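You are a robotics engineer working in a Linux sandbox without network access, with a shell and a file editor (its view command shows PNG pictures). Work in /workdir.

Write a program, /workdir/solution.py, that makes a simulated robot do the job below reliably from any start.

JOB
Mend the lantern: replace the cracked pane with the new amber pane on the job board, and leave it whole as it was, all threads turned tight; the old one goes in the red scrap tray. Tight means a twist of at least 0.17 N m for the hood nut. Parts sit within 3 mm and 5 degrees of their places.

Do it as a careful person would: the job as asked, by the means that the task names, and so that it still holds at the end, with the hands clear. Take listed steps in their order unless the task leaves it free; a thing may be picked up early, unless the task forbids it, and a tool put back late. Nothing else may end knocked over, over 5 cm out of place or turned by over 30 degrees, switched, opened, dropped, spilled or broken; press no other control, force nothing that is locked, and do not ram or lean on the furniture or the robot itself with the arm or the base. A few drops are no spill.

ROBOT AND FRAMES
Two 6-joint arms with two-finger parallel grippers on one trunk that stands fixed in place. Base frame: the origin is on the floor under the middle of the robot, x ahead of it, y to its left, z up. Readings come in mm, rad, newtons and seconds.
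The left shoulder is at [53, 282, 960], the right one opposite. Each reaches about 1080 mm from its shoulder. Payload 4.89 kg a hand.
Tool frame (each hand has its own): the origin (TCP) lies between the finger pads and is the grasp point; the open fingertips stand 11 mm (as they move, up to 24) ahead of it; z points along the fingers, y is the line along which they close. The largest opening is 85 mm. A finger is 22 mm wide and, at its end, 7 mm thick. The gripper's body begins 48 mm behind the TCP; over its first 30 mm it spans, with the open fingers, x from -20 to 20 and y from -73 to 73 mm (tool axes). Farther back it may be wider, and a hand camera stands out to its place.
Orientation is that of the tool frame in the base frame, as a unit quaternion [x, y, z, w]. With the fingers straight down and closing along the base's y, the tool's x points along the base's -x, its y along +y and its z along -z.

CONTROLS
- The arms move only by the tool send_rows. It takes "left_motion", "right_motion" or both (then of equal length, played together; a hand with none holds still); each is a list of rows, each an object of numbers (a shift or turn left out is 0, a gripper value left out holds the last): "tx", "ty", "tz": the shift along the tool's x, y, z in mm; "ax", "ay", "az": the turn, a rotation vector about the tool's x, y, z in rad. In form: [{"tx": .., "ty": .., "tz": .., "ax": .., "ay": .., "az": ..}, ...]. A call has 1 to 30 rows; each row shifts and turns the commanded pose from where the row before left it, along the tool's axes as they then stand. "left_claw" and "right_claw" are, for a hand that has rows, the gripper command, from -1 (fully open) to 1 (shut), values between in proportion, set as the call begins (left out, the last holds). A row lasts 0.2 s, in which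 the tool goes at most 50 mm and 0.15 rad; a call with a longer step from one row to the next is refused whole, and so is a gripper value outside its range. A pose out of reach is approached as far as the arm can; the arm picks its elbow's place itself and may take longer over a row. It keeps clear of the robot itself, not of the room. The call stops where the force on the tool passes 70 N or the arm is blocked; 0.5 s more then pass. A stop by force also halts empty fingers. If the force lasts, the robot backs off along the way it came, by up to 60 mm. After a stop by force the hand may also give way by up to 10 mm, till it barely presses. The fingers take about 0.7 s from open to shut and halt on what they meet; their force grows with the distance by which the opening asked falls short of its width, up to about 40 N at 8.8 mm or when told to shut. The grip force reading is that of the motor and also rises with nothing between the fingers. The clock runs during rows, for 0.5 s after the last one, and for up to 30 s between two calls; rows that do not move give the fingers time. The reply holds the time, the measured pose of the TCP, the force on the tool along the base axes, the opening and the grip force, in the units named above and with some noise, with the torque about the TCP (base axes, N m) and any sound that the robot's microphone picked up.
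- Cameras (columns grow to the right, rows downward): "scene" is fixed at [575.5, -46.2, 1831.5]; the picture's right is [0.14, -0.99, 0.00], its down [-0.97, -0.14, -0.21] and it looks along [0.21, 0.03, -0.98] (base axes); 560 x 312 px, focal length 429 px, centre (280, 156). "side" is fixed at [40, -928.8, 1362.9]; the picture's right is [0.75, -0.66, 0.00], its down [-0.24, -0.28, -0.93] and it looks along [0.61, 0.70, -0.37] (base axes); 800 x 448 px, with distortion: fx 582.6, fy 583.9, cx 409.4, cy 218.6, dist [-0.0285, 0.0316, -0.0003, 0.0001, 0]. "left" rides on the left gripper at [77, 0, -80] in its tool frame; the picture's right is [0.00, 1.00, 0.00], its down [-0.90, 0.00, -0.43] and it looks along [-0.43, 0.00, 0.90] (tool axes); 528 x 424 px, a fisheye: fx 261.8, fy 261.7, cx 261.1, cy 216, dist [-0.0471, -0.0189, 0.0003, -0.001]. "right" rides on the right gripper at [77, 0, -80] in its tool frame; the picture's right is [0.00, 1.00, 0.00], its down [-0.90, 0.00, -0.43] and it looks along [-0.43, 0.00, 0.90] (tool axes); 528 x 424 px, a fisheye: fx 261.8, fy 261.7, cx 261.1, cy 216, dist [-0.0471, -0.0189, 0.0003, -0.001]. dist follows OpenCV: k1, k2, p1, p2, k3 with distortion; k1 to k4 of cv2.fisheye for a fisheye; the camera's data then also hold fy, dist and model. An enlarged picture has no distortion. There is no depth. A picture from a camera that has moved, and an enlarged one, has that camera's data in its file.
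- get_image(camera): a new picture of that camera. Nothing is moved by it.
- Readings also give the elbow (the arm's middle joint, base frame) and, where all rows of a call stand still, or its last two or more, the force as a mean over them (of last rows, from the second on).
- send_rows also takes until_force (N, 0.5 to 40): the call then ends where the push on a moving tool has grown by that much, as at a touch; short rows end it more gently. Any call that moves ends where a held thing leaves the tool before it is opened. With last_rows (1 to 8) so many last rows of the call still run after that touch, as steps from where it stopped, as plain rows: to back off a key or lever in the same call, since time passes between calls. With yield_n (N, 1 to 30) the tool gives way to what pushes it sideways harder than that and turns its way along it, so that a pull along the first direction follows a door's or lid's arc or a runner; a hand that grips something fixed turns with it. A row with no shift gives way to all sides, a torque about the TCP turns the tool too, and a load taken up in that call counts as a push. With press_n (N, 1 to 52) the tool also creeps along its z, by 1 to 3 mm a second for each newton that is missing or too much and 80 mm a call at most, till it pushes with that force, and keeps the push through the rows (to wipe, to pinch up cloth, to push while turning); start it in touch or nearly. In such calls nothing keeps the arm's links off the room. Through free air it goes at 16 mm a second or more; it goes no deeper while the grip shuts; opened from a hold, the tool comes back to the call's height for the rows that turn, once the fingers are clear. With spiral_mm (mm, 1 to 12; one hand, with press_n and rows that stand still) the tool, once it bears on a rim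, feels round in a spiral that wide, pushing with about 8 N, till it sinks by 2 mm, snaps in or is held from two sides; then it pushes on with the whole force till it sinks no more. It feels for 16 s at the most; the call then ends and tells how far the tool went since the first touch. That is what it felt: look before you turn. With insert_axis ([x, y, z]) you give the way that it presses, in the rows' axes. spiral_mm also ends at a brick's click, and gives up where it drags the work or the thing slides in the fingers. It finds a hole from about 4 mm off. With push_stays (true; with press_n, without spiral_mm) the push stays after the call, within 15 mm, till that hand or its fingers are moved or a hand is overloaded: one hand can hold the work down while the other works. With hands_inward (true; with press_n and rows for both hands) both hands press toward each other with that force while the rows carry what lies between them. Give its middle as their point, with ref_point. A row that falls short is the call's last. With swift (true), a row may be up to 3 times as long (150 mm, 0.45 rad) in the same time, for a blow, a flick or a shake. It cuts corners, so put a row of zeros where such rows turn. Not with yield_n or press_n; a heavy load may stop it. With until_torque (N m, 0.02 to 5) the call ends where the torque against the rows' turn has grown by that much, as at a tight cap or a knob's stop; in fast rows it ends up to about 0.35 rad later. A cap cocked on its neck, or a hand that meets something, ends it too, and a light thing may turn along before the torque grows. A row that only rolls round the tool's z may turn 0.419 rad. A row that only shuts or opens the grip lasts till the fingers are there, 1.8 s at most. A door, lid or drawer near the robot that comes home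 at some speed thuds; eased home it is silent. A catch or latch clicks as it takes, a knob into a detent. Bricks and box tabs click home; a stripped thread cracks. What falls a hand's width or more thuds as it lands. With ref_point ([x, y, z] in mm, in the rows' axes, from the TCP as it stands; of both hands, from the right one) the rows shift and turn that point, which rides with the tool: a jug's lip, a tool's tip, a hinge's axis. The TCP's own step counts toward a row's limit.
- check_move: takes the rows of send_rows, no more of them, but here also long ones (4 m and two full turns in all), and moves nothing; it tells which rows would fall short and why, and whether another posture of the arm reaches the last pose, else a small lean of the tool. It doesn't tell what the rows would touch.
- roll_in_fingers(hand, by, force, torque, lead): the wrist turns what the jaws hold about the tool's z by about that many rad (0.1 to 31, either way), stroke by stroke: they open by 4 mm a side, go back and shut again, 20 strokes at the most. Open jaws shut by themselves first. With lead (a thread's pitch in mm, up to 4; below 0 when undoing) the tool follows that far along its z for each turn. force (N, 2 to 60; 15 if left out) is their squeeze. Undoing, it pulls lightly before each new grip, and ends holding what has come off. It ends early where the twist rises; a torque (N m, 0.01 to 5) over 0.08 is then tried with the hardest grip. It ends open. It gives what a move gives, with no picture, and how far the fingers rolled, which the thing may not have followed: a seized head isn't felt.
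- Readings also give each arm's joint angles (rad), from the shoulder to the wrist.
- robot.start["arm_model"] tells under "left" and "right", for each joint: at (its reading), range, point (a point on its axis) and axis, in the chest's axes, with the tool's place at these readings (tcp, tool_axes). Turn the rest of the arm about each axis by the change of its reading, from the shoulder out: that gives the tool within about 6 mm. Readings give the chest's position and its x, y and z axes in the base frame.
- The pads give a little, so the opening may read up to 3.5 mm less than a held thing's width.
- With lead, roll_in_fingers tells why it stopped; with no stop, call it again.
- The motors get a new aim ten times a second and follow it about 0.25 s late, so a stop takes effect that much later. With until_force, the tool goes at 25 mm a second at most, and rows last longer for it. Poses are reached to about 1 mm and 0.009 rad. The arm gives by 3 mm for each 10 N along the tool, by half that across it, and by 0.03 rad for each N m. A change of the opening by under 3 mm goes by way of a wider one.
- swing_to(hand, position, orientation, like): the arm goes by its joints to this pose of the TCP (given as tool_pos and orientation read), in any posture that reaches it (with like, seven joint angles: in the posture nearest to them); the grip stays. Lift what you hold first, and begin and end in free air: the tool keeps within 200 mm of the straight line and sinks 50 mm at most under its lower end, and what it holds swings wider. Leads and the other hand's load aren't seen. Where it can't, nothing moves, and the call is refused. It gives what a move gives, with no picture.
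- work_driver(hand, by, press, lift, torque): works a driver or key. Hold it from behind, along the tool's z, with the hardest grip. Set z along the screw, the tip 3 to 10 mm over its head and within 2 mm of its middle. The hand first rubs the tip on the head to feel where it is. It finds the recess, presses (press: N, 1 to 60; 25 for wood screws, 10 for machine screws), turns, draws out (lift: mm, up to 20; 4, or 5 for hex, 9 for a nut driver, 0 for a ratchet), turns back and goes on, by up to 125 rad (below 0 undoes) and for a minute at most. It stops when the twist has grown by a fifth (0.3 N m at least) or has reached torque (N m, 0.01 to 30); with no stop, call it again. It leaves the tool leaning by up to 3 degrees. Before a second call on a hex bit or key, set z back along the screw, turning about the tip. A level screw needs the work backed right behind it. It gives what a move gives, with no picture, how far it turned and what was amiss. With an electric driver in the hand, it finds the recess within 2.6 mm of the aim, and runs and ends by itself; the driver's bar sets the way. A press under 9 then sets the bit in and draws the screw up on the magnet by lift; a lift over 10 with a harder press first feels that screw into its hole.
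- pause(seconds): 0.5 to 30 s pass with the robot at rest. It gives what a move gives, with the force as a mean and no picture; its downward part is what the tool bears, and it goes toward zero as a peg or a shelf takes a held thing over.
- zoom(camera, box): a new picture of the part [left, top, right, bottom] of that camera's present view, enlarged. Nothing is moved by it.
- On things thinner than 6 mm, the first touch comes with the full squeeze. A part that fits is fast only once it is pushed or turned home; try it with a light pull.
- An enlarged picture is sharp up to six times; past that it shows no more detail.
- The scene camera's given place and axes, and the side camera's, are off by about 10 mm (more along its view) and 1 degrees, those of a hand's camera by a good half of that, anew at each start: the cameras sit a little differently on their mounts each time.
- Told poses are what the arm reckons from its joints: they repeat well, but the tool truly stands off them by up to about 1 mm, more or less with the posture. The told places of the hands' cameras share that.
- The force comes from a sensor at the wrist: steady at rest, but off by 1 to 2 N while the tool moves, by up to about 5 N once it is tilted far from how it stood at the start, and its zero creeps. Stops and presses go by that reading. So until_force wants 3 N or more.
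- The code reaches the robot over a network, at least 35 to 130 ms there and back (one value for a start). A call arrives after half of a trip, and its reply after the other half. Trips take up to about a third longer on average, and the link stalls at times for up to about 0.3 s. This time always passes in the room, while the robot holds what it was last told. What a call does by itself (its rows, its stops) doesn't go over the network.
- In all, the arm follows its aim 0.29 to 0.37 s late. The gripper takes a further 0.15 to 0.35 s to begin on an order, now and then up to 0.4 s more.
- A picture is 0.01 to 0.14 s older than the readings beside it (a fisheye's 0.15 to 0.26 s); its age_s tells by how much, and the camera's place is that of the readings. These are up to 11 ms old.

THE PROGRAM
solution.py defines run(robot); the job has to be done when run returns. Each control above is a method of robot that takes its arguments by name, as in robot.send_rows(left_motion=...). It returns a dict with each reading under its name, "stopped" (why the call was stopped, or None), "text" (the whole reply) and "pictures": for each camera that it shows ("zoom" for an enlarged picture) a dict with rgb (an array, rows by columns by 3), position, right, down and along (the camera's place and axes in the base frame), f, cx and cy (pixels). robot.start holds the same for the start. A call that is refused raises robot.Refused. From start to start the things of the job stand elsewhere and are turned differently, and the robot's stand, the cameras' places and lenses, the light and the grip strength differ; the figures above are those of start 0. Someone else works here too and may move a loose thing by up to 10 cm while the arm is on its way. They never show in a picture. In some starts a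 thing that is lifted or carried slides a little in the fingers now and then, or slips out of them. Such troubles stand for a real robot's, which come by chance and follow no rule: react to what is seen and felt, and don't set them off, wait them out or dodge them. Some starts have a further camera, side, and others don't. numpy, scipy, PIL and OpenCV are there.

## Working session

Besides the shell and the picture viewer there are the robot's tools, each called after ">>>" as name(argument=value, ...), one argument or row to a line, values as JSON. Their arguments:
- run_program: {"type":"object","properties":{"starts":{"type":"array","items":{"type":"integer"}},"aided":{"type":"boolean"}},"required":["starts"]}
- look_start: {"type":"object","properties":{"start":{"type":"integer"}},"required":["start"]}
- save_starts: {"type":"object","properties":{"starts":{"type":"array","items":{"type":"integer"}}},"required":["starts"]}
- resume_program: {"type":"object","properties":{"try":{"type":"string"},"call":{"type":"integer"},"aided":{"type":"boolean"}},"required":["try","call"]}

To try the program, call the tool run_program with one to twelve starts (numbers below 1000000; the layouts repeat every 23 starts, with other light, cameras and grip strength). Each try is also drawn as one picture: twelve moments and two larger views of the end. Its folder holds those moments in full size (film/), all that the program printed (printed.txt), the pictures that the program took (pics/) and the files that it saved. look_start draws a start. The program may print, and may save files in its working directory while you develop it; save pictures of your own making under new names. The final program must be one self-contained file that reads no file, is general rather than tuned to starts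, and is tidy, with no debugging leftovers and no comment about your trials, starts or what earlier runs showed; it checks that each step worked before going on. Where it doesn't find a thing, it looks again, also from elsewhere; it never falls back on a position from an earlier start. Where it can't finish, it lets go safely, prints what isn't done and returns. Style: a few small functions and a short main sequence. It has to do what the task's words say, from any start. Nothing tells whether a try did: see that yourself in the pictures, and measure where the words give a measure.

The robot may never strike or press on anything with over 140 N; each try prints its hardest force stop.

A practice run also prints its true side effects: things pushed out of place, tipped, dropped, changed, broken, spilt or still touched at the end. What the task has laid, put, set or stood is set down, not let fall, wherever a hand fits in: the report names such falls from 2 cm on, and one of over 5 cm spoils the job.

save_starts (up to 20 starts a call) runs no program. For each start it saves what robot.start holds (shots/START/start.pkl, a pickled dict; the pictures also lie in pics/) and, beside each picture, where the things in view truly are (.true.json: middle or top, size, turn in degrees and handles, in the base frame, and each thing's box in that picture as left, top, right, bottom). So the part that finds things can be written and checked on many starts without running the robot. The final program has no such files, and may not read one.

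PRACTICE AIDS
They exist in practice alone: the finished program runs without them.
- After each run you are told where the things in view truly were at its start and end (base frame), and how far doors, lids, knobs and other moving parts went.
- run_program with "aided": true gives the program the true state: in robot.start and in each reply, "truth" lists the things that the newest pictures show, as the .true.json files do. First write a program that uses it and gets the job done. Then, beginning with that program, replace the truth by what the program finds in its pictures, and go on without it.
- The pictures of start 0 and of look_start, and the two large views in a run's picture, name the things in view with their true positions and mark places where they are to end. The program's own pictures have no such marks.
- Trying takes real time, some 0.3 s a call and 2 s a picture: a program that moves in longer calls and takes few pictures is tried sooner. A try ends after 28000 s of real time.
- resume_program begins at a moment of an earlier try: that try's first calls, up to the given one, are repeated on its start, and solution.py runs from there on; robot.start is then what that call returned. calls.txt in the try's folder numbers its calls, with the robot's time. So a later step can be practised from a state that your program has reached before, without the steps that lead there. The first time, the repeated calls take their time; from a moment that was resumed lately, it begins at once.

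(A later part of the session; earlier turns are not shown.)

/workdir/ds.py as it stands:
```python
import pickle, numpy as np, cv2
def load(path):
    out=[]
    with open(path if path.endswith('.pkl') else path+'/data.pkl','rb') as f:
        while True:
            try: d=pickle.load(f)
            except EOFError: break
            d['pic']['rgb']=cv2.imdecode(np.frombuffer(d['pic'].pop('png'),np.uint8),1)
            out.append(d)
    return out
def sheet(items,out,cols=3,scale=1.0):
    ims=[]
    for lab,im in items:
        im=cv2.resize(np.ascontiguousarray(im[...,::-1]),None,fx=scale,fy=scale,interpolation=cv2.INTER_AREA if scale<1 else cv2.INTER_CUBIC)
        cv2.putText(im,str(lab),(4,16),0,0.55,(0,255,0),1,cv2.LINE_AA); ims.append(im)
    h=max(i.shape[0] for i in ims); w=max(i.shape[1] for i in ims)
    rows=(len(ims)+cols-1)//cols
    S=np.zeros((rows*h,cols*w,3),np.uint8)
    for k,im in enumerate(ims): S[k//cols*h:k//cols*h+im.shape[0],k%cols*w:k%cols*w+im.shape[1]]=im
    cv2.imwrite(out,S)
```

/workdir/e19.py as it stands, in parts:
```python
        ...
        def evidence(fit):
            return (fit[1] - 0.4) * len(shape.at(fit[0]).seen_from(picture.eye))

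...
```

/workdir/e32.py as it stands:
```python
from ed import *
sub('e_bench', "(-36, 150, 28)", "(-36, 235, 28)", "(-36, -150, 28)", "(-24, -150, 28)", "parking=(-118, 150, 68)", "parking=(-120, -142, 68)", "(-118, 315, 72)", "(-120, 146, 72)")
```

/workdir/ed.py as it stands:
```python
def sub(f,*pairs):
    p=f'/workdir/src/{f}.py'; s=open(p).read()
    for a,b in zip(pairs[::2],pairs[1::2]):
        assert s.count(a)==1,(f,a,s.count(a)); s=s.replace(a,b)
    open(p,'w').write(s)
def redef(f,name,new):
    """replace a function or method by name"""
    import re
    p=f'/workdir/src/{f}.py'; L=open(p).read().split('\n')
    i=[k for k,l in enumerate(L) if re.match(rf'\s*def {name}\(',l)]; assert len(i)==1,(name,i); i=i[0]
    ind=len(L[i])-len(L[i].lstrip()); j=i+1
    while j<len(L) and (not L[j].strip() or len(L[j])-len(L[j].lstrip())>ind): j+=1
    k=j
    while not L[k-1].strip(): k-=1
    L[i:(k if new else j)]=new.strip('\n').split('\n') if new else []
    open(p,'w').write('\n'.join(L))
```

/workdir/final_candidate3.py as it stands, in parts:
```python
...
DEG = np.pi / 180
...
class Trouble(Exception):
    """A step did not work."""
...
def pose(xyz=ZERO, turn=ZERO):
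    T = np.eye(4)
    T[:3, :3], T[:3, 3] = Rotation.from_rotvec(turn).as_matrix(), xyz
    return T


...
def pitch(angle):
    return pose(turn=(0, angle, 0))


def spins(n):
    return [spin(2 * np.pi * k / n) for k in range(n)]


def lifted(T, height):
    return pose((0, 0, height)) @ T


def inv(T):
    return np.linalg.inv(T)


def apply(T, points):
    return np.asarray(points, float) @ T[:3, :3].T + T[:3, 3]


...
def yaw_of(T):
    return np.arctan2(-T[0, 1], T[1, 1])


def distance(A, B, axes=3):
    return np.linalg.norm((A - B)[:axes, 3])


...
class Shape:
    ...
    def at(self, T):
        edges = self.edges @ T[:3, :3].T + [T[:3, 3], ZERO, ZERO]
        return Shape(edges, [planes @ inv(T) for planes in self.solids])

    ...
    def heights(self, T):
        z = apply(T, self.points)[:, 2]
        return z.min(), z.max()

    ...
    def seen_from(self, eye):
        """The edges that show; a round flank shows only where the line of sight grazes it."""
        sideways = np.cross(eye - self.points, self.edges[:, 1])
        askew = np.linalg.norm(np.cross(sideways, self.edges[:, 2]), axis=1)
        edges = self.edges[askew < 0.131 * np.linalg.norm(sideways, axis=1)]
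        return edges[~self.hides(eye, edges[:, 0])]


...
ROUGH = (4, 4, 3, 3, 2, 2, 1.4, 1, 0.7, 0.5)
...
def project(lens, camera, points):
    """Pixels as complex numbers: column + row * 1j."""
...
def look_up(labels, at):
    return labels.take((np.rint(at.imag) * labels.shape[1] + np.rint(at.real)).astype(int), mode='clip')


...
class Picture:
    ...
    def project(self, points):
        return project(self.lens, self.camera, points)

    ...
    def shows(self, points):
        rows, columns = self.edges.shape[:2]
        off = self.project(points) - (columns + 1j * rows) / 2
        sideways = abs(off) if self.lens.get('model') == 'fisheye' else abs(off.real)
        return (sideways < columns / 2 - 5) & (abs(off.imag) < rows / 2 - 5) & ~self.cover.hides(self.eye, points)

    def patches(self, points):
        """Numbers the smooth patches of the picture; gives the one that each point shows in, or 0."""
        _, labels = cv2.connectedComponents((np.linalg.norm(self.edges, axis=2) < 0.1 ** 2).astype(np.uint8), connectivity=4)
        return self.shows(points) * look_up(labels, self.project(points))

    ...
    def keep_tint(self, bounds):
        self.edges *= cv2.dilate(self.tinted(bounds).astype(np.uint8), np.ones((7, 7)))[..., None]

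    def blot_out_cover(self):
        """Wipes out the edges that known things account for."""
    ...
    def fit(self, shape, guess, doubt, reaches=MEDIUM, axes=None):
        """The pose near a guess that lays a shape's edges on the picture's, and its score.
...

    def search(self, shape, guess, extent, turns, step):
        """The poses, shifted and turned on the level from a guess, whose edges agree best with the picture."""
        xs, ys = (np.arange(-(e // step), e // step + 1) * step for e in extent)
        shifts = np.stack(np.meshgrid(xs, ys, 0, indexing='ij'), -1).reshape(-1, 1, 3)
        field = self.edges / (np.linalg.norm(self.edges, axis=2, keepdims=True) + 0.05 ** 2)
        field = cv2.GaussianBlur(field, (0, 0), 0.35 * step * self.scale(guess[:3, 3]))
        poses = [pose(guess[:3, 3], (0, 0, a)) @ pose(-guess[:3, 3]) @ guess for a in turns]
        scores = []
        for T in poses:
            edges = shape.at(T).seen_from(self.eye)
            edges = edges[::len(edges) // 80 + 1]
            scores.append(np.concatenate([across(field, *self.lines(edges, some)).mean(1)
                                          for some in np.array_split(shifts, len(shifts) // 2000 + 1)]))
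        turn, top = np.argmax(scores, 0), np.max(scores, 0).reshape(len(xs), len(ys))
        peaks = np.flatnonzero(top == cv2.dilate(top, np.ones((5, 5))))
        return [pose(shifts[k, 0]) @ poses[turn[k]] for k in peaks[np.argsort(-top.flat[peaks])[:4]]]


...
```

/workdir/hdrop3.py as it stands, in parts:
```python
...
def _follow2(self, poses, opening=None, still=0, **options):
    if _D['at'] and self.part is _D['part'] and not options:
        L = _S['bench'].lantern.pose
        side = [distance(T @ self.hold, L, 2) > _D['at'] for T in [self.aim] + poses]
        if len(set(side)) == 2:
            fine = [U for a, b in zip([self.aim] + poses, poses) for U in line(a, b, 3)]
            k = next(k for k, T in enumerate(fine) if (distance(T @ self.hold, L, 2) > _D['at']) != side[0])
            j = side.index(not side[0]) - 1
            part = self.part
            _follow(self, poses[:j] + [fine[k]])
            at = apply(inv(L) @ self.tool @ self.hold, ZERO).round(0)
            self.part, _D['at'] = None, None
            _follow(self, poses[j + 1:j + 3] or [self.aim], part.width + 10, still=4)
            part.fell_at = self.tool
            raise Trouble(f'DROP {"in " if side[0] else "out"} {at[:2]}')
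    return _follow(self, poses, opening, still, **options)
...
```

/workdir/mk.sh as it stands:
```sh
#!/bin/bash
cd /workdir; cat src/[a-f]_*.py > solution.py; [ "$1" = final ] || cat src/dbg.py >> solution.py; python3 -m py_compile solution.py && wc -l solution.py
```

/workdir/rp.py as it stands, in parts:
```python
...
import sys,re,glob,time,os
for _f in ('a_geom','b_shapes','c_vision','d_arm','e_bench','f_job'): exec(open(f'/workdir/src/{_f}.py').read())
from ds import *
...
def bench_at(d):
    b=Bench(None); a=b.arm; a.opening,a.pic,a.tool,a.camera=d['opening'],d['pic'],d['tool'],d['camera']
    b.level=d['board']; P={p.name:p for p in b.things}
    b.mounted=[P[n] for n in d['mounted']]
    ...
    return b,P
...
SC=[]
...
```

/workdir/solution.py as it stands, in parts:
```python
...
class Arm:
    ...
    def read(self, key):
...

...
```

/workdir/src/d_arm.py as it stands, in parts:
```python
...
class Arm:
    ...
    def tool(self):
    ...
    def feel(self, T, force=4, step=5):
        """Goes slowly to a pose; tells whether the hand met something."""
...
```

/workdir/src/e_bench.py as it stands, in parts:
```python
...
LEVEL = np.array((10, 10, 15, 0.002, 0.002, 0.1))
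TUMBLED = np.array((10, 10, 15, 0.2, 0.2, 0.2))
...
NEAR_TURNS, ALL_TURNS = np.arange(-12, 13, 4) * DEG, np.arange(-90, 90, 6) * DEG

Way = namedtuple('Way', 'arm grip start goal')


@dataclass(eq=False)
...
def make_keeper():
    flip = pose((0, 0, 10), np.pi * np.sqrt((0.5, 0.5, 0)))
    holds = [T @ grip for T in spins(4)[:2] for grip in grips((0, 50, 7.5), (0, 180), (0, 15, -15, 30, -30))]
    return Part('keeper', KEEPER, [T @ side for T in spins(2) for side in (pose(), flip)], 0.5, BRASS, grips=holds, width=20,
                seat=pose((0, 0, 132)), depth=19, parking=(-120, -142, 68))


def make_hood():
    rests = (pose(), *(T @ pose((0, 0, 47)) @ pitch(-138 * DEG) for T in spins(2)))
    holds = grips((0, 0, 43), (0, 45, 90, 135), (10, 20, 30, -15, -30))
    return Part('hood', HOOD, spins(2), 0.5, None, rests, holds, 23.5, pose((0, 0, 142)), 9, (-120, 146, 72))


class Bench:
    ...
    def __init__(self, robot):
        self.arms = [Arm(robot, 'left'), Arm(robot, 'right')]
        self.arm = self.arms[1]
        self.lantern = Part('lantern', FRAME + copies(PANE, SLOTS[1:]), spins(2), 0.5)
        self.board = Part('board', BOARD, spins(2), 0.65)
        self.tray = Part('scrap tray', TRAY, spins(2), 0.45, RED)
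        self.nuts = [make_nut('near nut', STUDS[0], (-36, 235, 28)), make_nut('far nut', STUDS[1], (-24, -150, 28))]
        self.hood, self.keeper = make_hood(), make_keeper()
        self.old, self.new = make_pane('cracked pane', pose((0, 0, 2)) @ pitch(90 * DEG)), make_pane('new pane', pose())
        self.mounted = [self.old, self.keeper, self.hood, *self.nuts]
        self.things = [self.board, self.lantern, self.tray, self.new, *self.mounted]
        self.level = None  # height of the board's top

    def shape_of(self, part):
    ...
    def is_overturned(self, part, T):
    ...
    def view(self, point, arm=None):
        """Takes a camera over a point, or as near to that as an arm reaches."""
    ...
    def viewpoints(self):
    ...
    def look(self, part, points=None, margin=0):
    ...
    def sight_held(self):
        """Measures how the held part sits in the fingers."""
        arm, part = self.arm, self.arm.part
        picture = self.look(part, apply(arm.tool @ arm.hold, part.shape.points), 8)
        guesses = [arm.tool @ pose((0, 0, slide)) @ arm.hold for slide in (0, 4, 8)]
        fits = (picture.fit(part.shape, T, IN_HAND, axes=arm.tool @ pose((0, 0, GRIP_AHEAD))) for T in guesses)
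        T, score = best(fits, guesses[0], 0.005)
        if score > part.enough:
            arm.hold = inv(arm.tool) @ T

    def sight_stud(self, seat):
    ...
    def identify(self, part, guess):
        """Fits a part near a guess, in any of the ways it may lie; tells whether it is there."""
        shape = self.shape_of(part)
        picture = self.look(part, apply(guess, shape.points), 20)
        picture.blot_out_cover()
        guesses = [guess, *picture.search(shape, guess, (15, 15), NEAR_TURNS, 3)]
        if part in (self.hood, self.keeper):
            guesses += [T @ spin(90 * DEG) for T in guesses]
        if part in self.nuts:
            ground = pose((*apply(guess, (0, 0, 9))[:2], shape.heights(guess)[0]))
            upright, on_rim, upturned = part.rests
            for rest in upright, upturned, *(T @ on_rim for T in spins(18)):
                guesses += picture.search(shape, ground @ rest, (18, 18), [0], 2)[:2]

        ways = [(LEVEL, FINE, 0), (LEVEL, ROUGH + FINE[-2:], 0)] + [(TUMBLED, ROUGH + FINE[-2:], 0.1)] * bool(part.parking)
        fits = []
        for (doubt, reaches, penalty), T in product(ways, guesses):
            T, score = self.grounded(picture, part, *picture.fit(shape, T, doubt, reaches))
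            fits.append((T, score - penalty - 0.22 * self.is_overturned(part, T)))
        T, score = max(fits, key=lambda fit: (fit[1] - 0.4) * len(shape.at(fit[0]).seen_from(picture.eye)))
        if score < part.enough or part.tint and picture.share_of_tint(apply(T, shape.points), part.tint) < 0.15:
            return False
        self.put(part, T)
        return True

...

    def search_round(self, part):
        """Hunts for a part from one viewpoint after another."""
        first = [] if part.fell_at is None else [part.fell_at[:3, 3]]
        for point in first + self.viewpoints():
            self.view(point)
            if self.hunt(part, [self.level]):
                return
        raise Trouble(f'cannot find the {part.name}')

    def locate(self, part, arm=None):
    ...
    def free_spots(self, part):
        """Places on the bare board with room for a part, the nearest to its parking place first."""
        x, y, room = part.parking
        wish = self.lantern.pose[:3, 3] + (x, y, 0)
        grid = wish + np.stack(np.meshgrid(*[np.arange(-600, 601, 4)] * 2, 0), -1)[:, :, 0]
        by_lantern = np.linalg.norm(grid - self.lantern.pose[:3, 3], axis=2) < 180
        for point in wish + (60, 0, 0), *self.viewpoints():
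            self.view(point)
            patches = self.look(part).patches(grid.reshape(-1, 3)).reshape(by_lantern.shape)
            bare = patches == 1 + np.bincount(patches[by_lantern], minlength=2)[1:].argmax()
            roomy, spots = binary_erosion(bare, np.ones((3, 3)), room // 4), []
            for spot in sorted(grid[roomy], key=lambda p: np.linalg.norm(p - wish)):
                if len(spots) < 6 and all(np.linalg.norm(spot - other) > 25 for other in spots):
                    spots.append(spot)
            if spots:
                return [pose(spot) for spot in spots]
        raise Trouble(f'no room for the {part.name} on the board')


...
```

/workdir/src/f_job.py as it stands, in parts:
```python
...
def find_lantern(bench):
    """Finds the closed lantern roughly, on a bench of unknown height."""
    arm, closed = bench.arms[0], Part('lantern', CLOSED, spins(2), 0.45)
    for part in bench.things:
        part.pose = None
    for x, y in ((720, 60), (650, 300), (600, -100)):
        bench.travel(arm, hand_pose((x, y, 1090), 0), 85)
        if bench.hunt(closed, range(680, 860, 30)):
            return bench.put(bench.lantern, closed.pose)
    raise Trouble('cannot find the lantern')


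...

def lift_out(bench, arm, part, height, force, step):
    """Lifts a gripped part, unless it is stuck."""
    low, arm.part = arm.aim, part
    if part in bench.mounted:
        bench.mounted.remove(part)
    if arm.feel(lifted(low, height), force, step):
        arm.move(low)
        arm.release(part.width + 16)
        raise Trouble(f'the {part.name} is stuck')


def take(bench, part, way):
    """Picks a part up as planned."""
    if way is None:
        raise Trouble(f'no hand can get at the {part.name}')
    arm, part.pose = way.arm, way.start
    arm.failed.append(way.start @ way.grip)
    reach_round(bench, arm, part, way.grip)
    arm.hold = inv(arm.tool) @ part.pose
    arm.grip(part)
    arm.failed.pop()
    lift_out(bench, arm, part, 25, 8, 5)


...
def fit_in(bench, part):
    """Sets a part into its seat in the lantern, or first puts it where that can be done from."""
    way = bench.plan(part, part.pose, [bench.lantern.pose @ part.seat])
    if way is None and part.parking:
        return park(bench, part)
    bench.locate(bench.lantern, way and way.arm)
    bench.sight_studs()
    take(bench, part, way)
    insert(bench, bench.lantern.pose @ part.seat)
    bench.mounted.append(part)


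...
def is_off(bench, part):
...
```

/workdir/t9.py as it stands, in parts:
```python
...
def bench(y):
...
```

View /workdir/v/a.png

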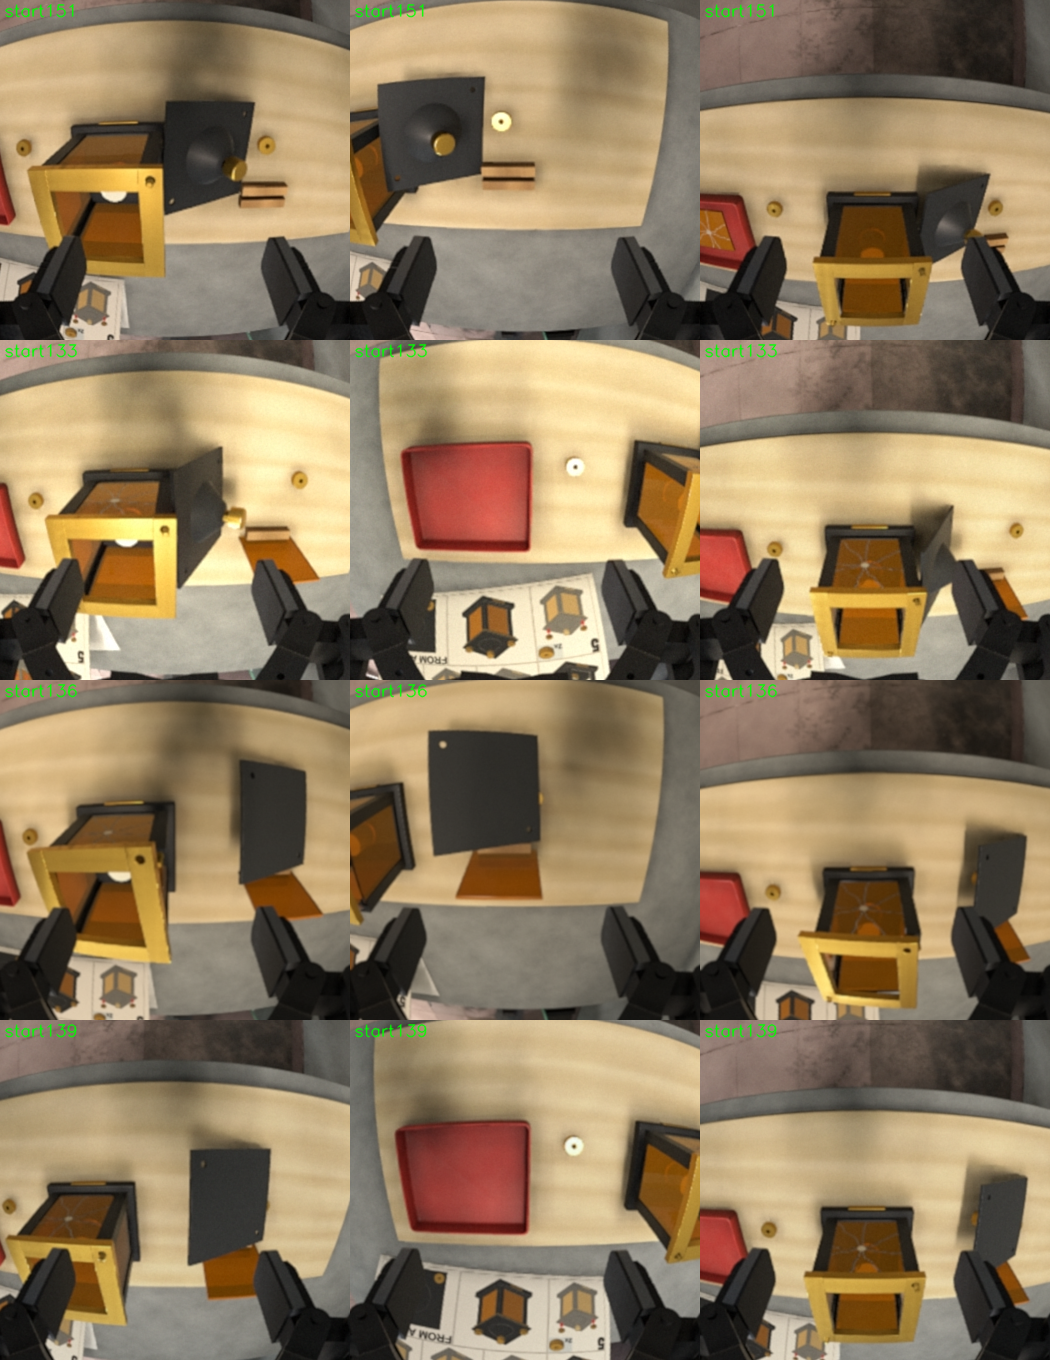

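```bash
cd /workdir && cat > e33.py <<'EOF'
from ed import *
sub('e_bench', "(-36, 235, 28)", "(-36, 150, 28)", "parking=(-120, -142, 68)", "parking=(-126, -135, 60)", "(-120, 146, 72)", "(-118, 315, 72)",
    "score - penalty - 0.22 * self.is_overturned(part, T)", "score - max(penalty, 0.22 * self.is_overturned(part, T))",
    "key=lambda fit: (fit[1] - 0.4) * len(shape.at(fit[0]).seen_from(picture.eye)))", "key=lambda fit: picture.evidence(shape, *fit))",
    """            patches = self.look(part).patches(grid.reshape(-1, 3)).reshape(by_lantern.shape)
            bare = patches == 1 + np.bincount(patches[by_lantern], minlength=2)[1:].argmax()
""", """            patches = self.look(part).patches(grid.reshape(-1, 3)).reshape(by_lantern.shape)
            bare = (patches == 2 + np.bincount(patches[by_lantern], minlength=3)[2:].argmax()) | under_part & (patches > 0)
""",
    """        by_lantern = np.linalg.norm(grid - self.lantern.pose[:3, 3], axis=2) < 180
""", """        by_lantern = np.linalg.norm(grid - self.lantern.pose[:3, 3], axis=2) < 180
        under_part = np.linalg.norm(grid - part.pose[:3, 3], axis=2) < 1.6 * room
""",
    """        if score > part.enough:
            arm.hold = inv(arm.tool) @ T
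""", """        if score < 0.3:
            raise Trouble(f'the {part.name} sits askew in the fingers')
        if score > part.enough:
            arm.hold = inv(arm.tool) @ T
""", "if part in (self.hood, self.keeper):", "if part in self.plates:",
    "self.hood, self.keeper = make_hood(), make_keeper()", "self.hood, self.keeper = self.plates = make_hood(), make_keeper()")
redef('e_bench', 'hunt', '''    def lying(self, part, levels):
        """Where in view a part may lie, at one of some heights or on the lantern."""
        rests, turns = (part.rests[:1], [0]) if part in self.nuts else (part.rests, ALL_TURNS)
        if part is self.lantern:
            turns = yaw_of(part.pose) + turns / 3
        x, y = self.arm.tool[:2, 3] + (25, 0)
        areas = [Area(pose((x, y, z)) @ rest, (220, 300), turns, LEVEL) for z in levels for rest in rests]
        return areas + [Area(lifted(self.lantern.pose, 144), (75, 75), turns, TUMBLED)] if part.parking else areas

    def leaning(self, plate):
        """Where a plate may lean against the lantern."""
        rests = [pitch(tilt * DEG) @ corner for tilt in (25, 50, 72) for corner in spins(8)[:2]]
        places = [pose((100, 0, 8 - plate.shape.heights(rest)[0])) @ rest for rest in rests]
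        return [Area(self.lantern.pose @ side @ T, (75, 75), ALL_TURNS[::2] / 2, TUMBLED) for side in spins(4) for T in places]

    def hunt(self, part, areas):
        """Searches some areas in the camera's whole view for a part; tells whether it is there."""
        shape, picture = self.shape_of(part), self.look(part)
        picture.blot_out_cover()
        if part.tint:
            picture.keep_tint(part.tint)
        fits = [picture.fit(shape, T, area.doubt, ROUGH) for area in areas
                for T in picture.search(shape, area.middle, area.extent, area.turns, 5)]
        return any(self.identify(part, T) for T, score in sorted(fits, key=lambda fit: -fit[1])[:4] if score > 0.2)
''')
redef('e_bench', 'search_round', '''    def search_round(self, part):
        """Hunts for a part from one viewpoint after another."""
        points = ([] if part.fell_at is None else [part.fell_at[:3, 3]]) + self.viewpoints()
        for aslant, point in product((False, True) if part in self.plates else (False,), points):
            self.view(point)
            if self.hunt(part, self.leaning(part) if aslant else self.lying(part, [self.level])):
                return
        raise Trouble(f'cannot find the {part.name}')
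''')
sub('e_bench', "Way = namedtuple('Way', 'arm grip start goal')\n", "Way = namedtuple('Way', 'arm grip start goal')\nArea = namedtuple('Area', 'middle extent turns doubt')\n")
sub('c_vision', "Numbers the smooth patches of the picture; gives the one that each point shows in, or 0.", "For each point: 0 if it is out of view, 1 if it shows on an edge, or else the number of its smooth patch.",
    "return self.shows(points) * look_up(labels, self.project(points))", "return self.shows(points) * (1 + look_up(labels, self.project(points)))",
    "    def search(self, shape, guess, extent, turns, step):", '''    def evidence(self, shape, T, score):
        """Ranks fits of one shape: of two that score alike, the one that shows more edges is likelier."""
        return (score - 0.4) * len(shape.at(T).seen_from(self.eye))

    def search(self, shape, guess, extent, turns, step):''')
sub('f_job', """    if way is None and part.parking:
""", """    if part.parking and not (way and is_off(bench, part)):
""", "bench.hunt(closed, range(680, 860, 30))", "bench.hunt(closed, bench.lying(closed, range(680, 860, 30)))",
 "    if arm.feel(lifted(low, height), force, step):\n", "    if arm.feel(pose((*aside, height)) @ low, force, step):\n",
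 "def lift_out(bench, arm, part, height, force, step):", "def lift_out(bench, arm, part, height, force, step, aside=(0, 0)):",
 '    """Picks a part up as planned."""', '    """Picks a part up as planned; aslant, if it has fallen against the lantern."""',
 "    lift_out(bench, arm, part, 25, 8, 5)\n", """    gap = distance(part.pose, bench.lantern.pose, 2)
    against = part in bench.plates and gap < 155 and part.pose[2, 3] < bench.level + 120
    lift_out(bench, arm, part, 25, 8, 5, (part.pose - bench.lantern.pose)[:2, 3] * (25 / gap if against else 0))
""")
EOF
python3 e33.py && cat > h2.py <<'EOF'
"""offline: candidates of the leaning hunt"""
from rp import *
import multiprocessing as mp
CASES=[('045_start151','hood'),('046_start133','hood'),('045_start141','keeper'),('045_start144','keeper'),('045_start145','keeper'),('046_start130','keeper'),('046_start137','keeper')]
TN={'hood':'lantern hood','keeper':'brass keeper'}
def job(a):
    run,name,k=a
    D=load('runs/'+run); W=[d for d in D if d['pic'].get('model')=='fisheye' and 'hunt' in d['tag']][-6:]
    tr=[t for d in D[-40:] for t in d['truth'] or [] if t['name']==TN[name]][-1]
    d=W[k]; b,P=bench_at(d); part=P[name]; shape=part.shape
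    b.identify=lambda *a: False
    t=time.time(); SC.clear(); b.hunt(part,b.leaning(part)); fits=list(SC); pic=b.look(part)
    def err(T):
        c=apply(T,(0,0,26 if name=='hood' else 5))
        return np.linalg.norm(c-tr['centre']), np.arccos(abs(T[2,2]) if name=='keeper' else T[2,2])/DEG
    fits.sort(key=lambda f:-f[1])
    rel=(d['tool'][:2,3]-b.lantern.pose[:2,3]).round()
    return f"{run[4:]} {name} view {rel} tilt {tr.get('tilt')} {time.time()-t:.0f}s "+' | '.join(f"{s:.2f} e{err(F)[0]:.0f} t{err(F)[1]:.0f} n{len(shape.at(F).seen_from(pic.eye))}" for F,s in fits[:4])
if __name__=='__main__':
    with mp.Pool(2) as p:
        for r in p.imap(job,[(r,n,k) for r,n in CASES for k in (0,1,2,3)]): print(r,flush=True)
EOF
OMP_NUM_THREADS=1 timeout 550 python3 h2.py
```

```text
start151 hood view [-60.  68.] tilt 33 5s 0.48 e7 t27 n273 | 0.38 e78 t47 n238 | 0.37 e25 t24 n269 | 0.37 e322 t69 n186
start151 hood view [-30. 220.] tilt 33 5s 0.83 e3 t33 n272 | 0.48 e277 t76 n204 | 0.42 e19 t24 n201 | 0.41 e29 t50 n272
start151 hood view [-160.    0.] tilt 33 5s 0.44 e102 t48 n269 | 0.41 e24 t19 n250 | 0.40 e22 t27 n246 | 0.37 e31 t50 n275
start151 hood view [ -31. -221.] tilt 33 5s 0.41 e187 t55 n272 | 0.40 e79 t69 n224 | 0.39 e173 t32 n268 | 0.38 e17 t25 n258
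start133 hood view [-76.  53.] tilt 61 5s 0.43 e7 t55 n267 | 0.35 e48 t27 n266 | 0.34 e65 t20 n200 | 0.31 e27 t71 n236
start133 hood view [ -29. -220.] tilt 61 5s 0.57 e140 t18 n272 | 0.43 e142 t25 n272 | 0.41 e14 t72 n215 | 0.41 e21 t22 n226
start133 hood view [-160.    1.] tilt 61 5s 0.51 e107 t53 n238 | 0.42 e70 t51 n235 | 0.40 e137 t51 n238 | 0.38 e306 t36 n258
start133 hood view [-30. 220.] tilt 61 4s 0.65 e45 t28 n272 | 0.64 e45 t25 n272 | 0.56 e35 t26 n238 | 0.56 e39 t20 n237
start141 keeper view [-60.  87.] tilt 77 5s 0.38 e28 t73 n329 | 0.38 e76 t25 n320 | 0.35 e91 t58 n293 | 0.35 e82 t59 n292
start141 keeper view [-30. 220.] tilt 77 5s 0.47 e179 t49 n264 | 0.42 e193 t49 n294 | 0.42 e170 t49 n264 | 0.41 e27 t61 n331
start141 keeper view [-161.    0.] tilt 77 5s 0.45 e66 t68 n327 | 0.40 e74 t52 n310 | 0.38 e43 t71 n327 | 0.38 e52 t65 n264
start141 keeper view [ -29. -221.] tilt 77 5s 0.47 e58 t54 n292 | 0.46 e37 t73 n306 | 0.46 e57 t53 n293 | 0.41 e174 t53 n276
start144 keeper view [-104.   36.] tilt 75 5s 0.80 e2 t75 n327 | 0.55 e21 t75 n328 | 0.53 e9 t70 n328 | 0.53 e24 t74 n329
start144 keeper view [ -30. -221.] tilt 75 5s 0.73 e6 t75 n295 | 0.50 e18 t69 n264 | 0.48 e39 t54 n310 | 0.48 e52 t52 n264
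start144 keeper view [-160.    0.] tilt 75 5s 0.80 e1 t75 n314 | 0.57 e4 t73 n300 | 0.49 e23 t74 n314 | 0.39 e60 t69 n325
start144 keeper view [-31. 220.] tilt 75 5s 0.72 e4 t74 n330 | 0.72 e4 t74 n330 | 0.47 e19 t75 n330 | 0.46 e19 t75 n330
start145 keeper view [-76. 106.] tilt 76 5s 0.75 e90 t55 n137 | 0.62 e18 t73 n300 | 0.41 e66 t20 n332 | 0.39 e16 t75 n316
start145 keeper view [-30. 221.] tilt 76 5s 0.78 e2 t76 n329 | 0.46 e44 t85 n293 | 0.43 e45 t85 n294 | 0.42 e29 t78 n329
start145 keeper view [-160.    0.] tilt 76 5s 0.47 e35 t70 n329 | 0.46 e105 t75 n264 | 0.45 e111 t58 n162 | 0.44 e37 t70 n328
start145 keeper view [ -31. -219.] tilt 76 5s 0.52 e52 t74 n319 | 0.51 e47 t73 n264 | 0.46 e13 t72 n132 | 0.43 e36 t71 n303
start130 keeper view [-77. 164.] tilt 76 5s 0.49 e77 t84 n264 | 0.45 e20 t73 n318 | 0.37 e28 t70 n318 | 0.37 e37 t72 n330
start130 keeper view [-30. 220.] tilt 76 6s 0.50 e51 t60 n331 | 0.45 e68 t84 n293 | 0.45 e36 t69 n320 | 0.43 e43 t54 n318
start130 keeper view [-160.   -0.] tilt 76 5s 0.71 e11 t76 n322 | 0.51 e115 t74 n292 | 0.46 e72 t76 n292 | 0.44 e91 t76 n292
start130 keeper view [ -28. -219.] tilt 76 5s 0.47 e42 t74 n325 | 0.43 e78 t48 n293 | 0.41 e63 t75 n262 | 0.41 e50 t76 n262
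start137 keeper view [-69. 140.] tilt 77 5s 0.63 e3 t75 n330 | 0.48 e100 t54 n164 | 0.43 e23 t59 n331 | 0.38 e23 t50 n332
start137 keeper view [-30. 220.] tilt 77 5s 0.53 e98 t57 n293 | 0.46 e113 t64 n264 | 0.43 e116 t64 n264 | 0.43 e22 t75 n327
start137 keeper view [-161.   -0.] tilt 77 5s 0.43 e18 t71 n316 | 0.42 e12 t72 n314 | 0.41 e27 t74 n312 | 0.40 e133 t41 n266
start137 keeper view [ -29. -220.] tilt 77 5s 0.59 e25 t72 n294 | 0.58 e40 t72 n264 | 0.54 e14 t74 n264 | 0.48 e45 t73 n133
```

```bash
cd /workdir && python3 - <<'EOF'
from ed import *
sub('e_bench', "for tilt in (25, 50, 72) for corner", "for tilt in range(22, 80, 9) for corner")
EOF
OMP_NUM_THREADS=1 timeout 550 python3 h2.py
```

```text
start151 hood view [-60.  68.] tilt 33 12s 0.74 e3 t32 n267 | 0.72 e3 t32 n267 | 0.49 e4 t23 n272 | 0.41 e55 t21 n193
start151 hood view [-30. 220.] tilt 33 11s 0.83 e3 t33 n272 | 0.82 e3 t33 n272 | 0.60 e7 t40 n272 | 0.53 e16 t15 n237
start151 hood view [-160.    0.] tilt 33 11s 0.50 e126 t61 n237 | 0.45 e3 t33 n262 | 0.45 e130 t70 n237 | 0.43 e12 t30 n246
start151 hood view [ -31. -221.] tilt 33 11s 0.57 e205 t77 n210 | 0.43 e181 t43 n266 | 0.41 e186 t54 n273 | 0.40 e15 t32 n226
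start133 hood view [-76.  53.] tilt 61 11s 0.60 e2 t61 n254 | 0.53 e4 t60 n256 | 0.43 e8 t55 n267 | 0.38 e40 t39 n264
start133 hood view [ -29. -220.] tilt 61 11s 0.56 e140 t19 n272 | 0.47 e6 t59 n241 | 0.43 e188 t62 n230 | 0.42 e13 t72 n213
start133 hood view [-160.    1.] tilt 61 10s 0.57 e112 t60 n238 | 0.52 e107 t50 n238 | 0.44 e147 t38 n272 | 0.42 e11 t58 n231
start133 hood view [-30. 220.] tilt 61 10s 0.81 e3 t60 n272 | 0.81 e3 t60 n272 | 0.65 e46 t29 n272 | 0.62 e46 t20 n237
start141 keeper view [-60.  87.] tilt 77 11s 0.54 e100 t62 n80 | 0.40 e65 t20 n322 | 0.40 e97 t50 n294 | 0.37 e71 t33 n312
start141 keeper view [-30. 220.] tilt 77 12s 0.53 e203 t49 n293 | 0.41 e189 t49 n294 | 0.41 e15 t65 n331 | 0.41 e16 t62 n320
start141 keeper view [-161.    0.] tilt 77 11s 0.46 e51 t68 n327 | 0.45 e73 t65 n264 | 0.44 e56 t68 n329 | 0.42 e264 t33 n264
start141 keeper view [ -29. -221.] tilt 77 11s 0.61 e33 t60 n168 | 0.60 e23 t60 n293 | 0.52 e55 t59 n292 | 0.50 e33 t57 n269
start144 keeper view [-104.   36.] tilt 75 11s 0.80 e2 t75 n327 | 0.80 e2 t75 n327 | 0.80 e2 t75 n327 | 0.57 e20 t74 n301
start144 keeper view [ -30. -221.] tilt 75 11s 0.88 e32 t63 n148 | 0.73 e6 t75 n295 | 0.56 e55 t64 n292 | 0.53 e45 t66 n292
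start144 keeper view [-160.    0.] tilt 75 11s 0.81 e1 t75 n314 | 0.80 e1 t75 n314 | 0.80 e1 t75 n314 | 0.53 e9 t74 n300
start144 keeper view [-31. 220.] tilt 75 11s 0.72 e4 t74 n330 | 0.72 e4 t74 n330 | 0.61 e6 t73 n330 | 0.58 e8 t71 n330
start145 keeper view [-76. 106.] tilt 76 10s 0.61 e6 t79 n316 | 0.52 e25 t71 n318 | 0.49 e47 t75 n301 | 0.41 e17 t76 n316
start145 keeper view [-30. 221.] tilt 76 11s 0.64 e11 t78 n329 | 0.58 e159 t45 n119 | 0.52 e22 t70 n330 | 0.49 e138 t43 n293
start145 keeper view [-160.    0.] tilt 76 11s 0.50 e40 t70 n329 | 0.46 e51 t73 n327 | 0.45 e113 t57 n210 | 0.45 e73 t60 n141
start145 keeper view [ -31. -219.] tilt 76 11s 0.63 e51 t62 n264 | 0.52 e32 t65 n264 | 0.48 e15 t57 n284 | 0.46 e47 t66 n192
start130 keeper view [-77. 164.] tilt 76 10s 0.51 e80 t84 n264 | 0.48 e17 t68 n331 | 0.47 e28 t70 n329 | 0.44 e21 t72 n318
start130 keeper view [-30. 220.] tilt 76 11s 0.71 e153 t45 n121 | 0.60 e171 t45 n149 | 0.59 e152 t45 n196 | 0.57 e154 t44 n145
start130 keeper view [-160.   -0.] tilt 76 12s 0.62 e53 t77 n320 | 0.48 e35 t70 n323 | 0.48 e80 t78 n264 | 0.43 e94 t54 n324
start130 keeper view [ -28. -219.] tilt 76 12s 0.74 e120 t40 n295 | 0.64 e111 t41 n295 | 0.61 e104 t40 n266 | 0.54 e126 t41 n216
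start137 keeper view [-69. 140.] tilt 77 11s 0.44 e17 t63 n330 | 0.43 e26 t58 n331 | 0.40 e21 t60 n331 | 0.40 e5 t76 n329
start137 keeper view [-30. 220.] tilt 77 11s 0.93 e96 t58 n136 | 0.55 e98 t57 n293 | 0.49 e118 t64 n264 | 0.49 e109 t57 n264
start137 keeper view [-161.   -0.] tilt 77 11s 0.48 e13 t70 n329 | 0.48 e8 t69 n329 | 0.47 e21 t67 n316 | 0.46 e150 t41 n293
start137 keeper view [ -29. -220.] tilt 77 12s 0.67 e21 t72 n264 | 0.59 e31 t72 n294 | 0.52 e31 t76 n264 | 0.45 e29 t72 n264
```

```bash
cd /workdir && python3 - <<'EOF'
from ed import *
sub('e_bench', """        return any(self.identify(part, T) for T, score in sorted(fits, key=lambda fit: -fit[1])[:4] if score > 0.2)
""", """        likely = sorted((fit for fit in fits if fit[1] > 0.2), key=lambda fit: -picture.evidence(shape, *fit))
        return any(self.identify(part, T) for T, _ in likely[:4])
""")
sub('c_vision', "return (score - 0.4) * len(shape.at(T).seen_from(self.eye))", "return score - 0.4 if score < 0.4 else (score - 0.4) * len(shape.at(T).seen_from(self.eye))")
EOF
sed -i 's/poses\[j + 1:j + 3\]/poses[j:j + 2]/' hdrop3.py
cat > und.py <<'EOF'
"""finds undefined global names"""
import sys, dis, builtins, types
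src=open(sys.argv[1]).read(); G={}; exec(compile(src,'s','exec'),G)
def walk(c):
    for i in dis.get_instructions(c):
        if i.opname in('LOAD_GLOBAL',) and i.argval not in G and not hasattr(builtins,i.argval): print('undefined',i.argval,'in',c.co_name)
    for k in c.co_consts:
        if isinstance(k,types.CodeType): walk(k)
walk(compile(src,'s','exec'))
import re
for n in G:
    if not n.startswith('__') and len(re.findall(r'\b'+n+r'\b',src))<2: print('unused',n)
print('longest line',max(map(len,src.split('\n'))))
EOF
./mk.sh final && python3 und.py solution.py && ./mk.sh && cat hdrop3.py >> solution.py && echo 'WHICH = lambda seed: seed % 2' >> solution.py
```

```text
1223 solution.py
longest line 127
1293 solution.py
```

```bash
cd /workdir && python3 - <<'EOF'
from ed import *
sub('c_vision', "return score - 0.4 if score < 0.4 else (score - 0.4) * len(shape.at(T).seen_from(self.eye))", "return score + max(0, score - 0.4) * len(shape.at(T).seen_from(self.eye))")
EOF
./mk.sh && cat hdrop3.py >> solution.py && echo 'WHICH = lambda seed: seed % 2' >> solution.py
```

```text
1293 solution.py
```

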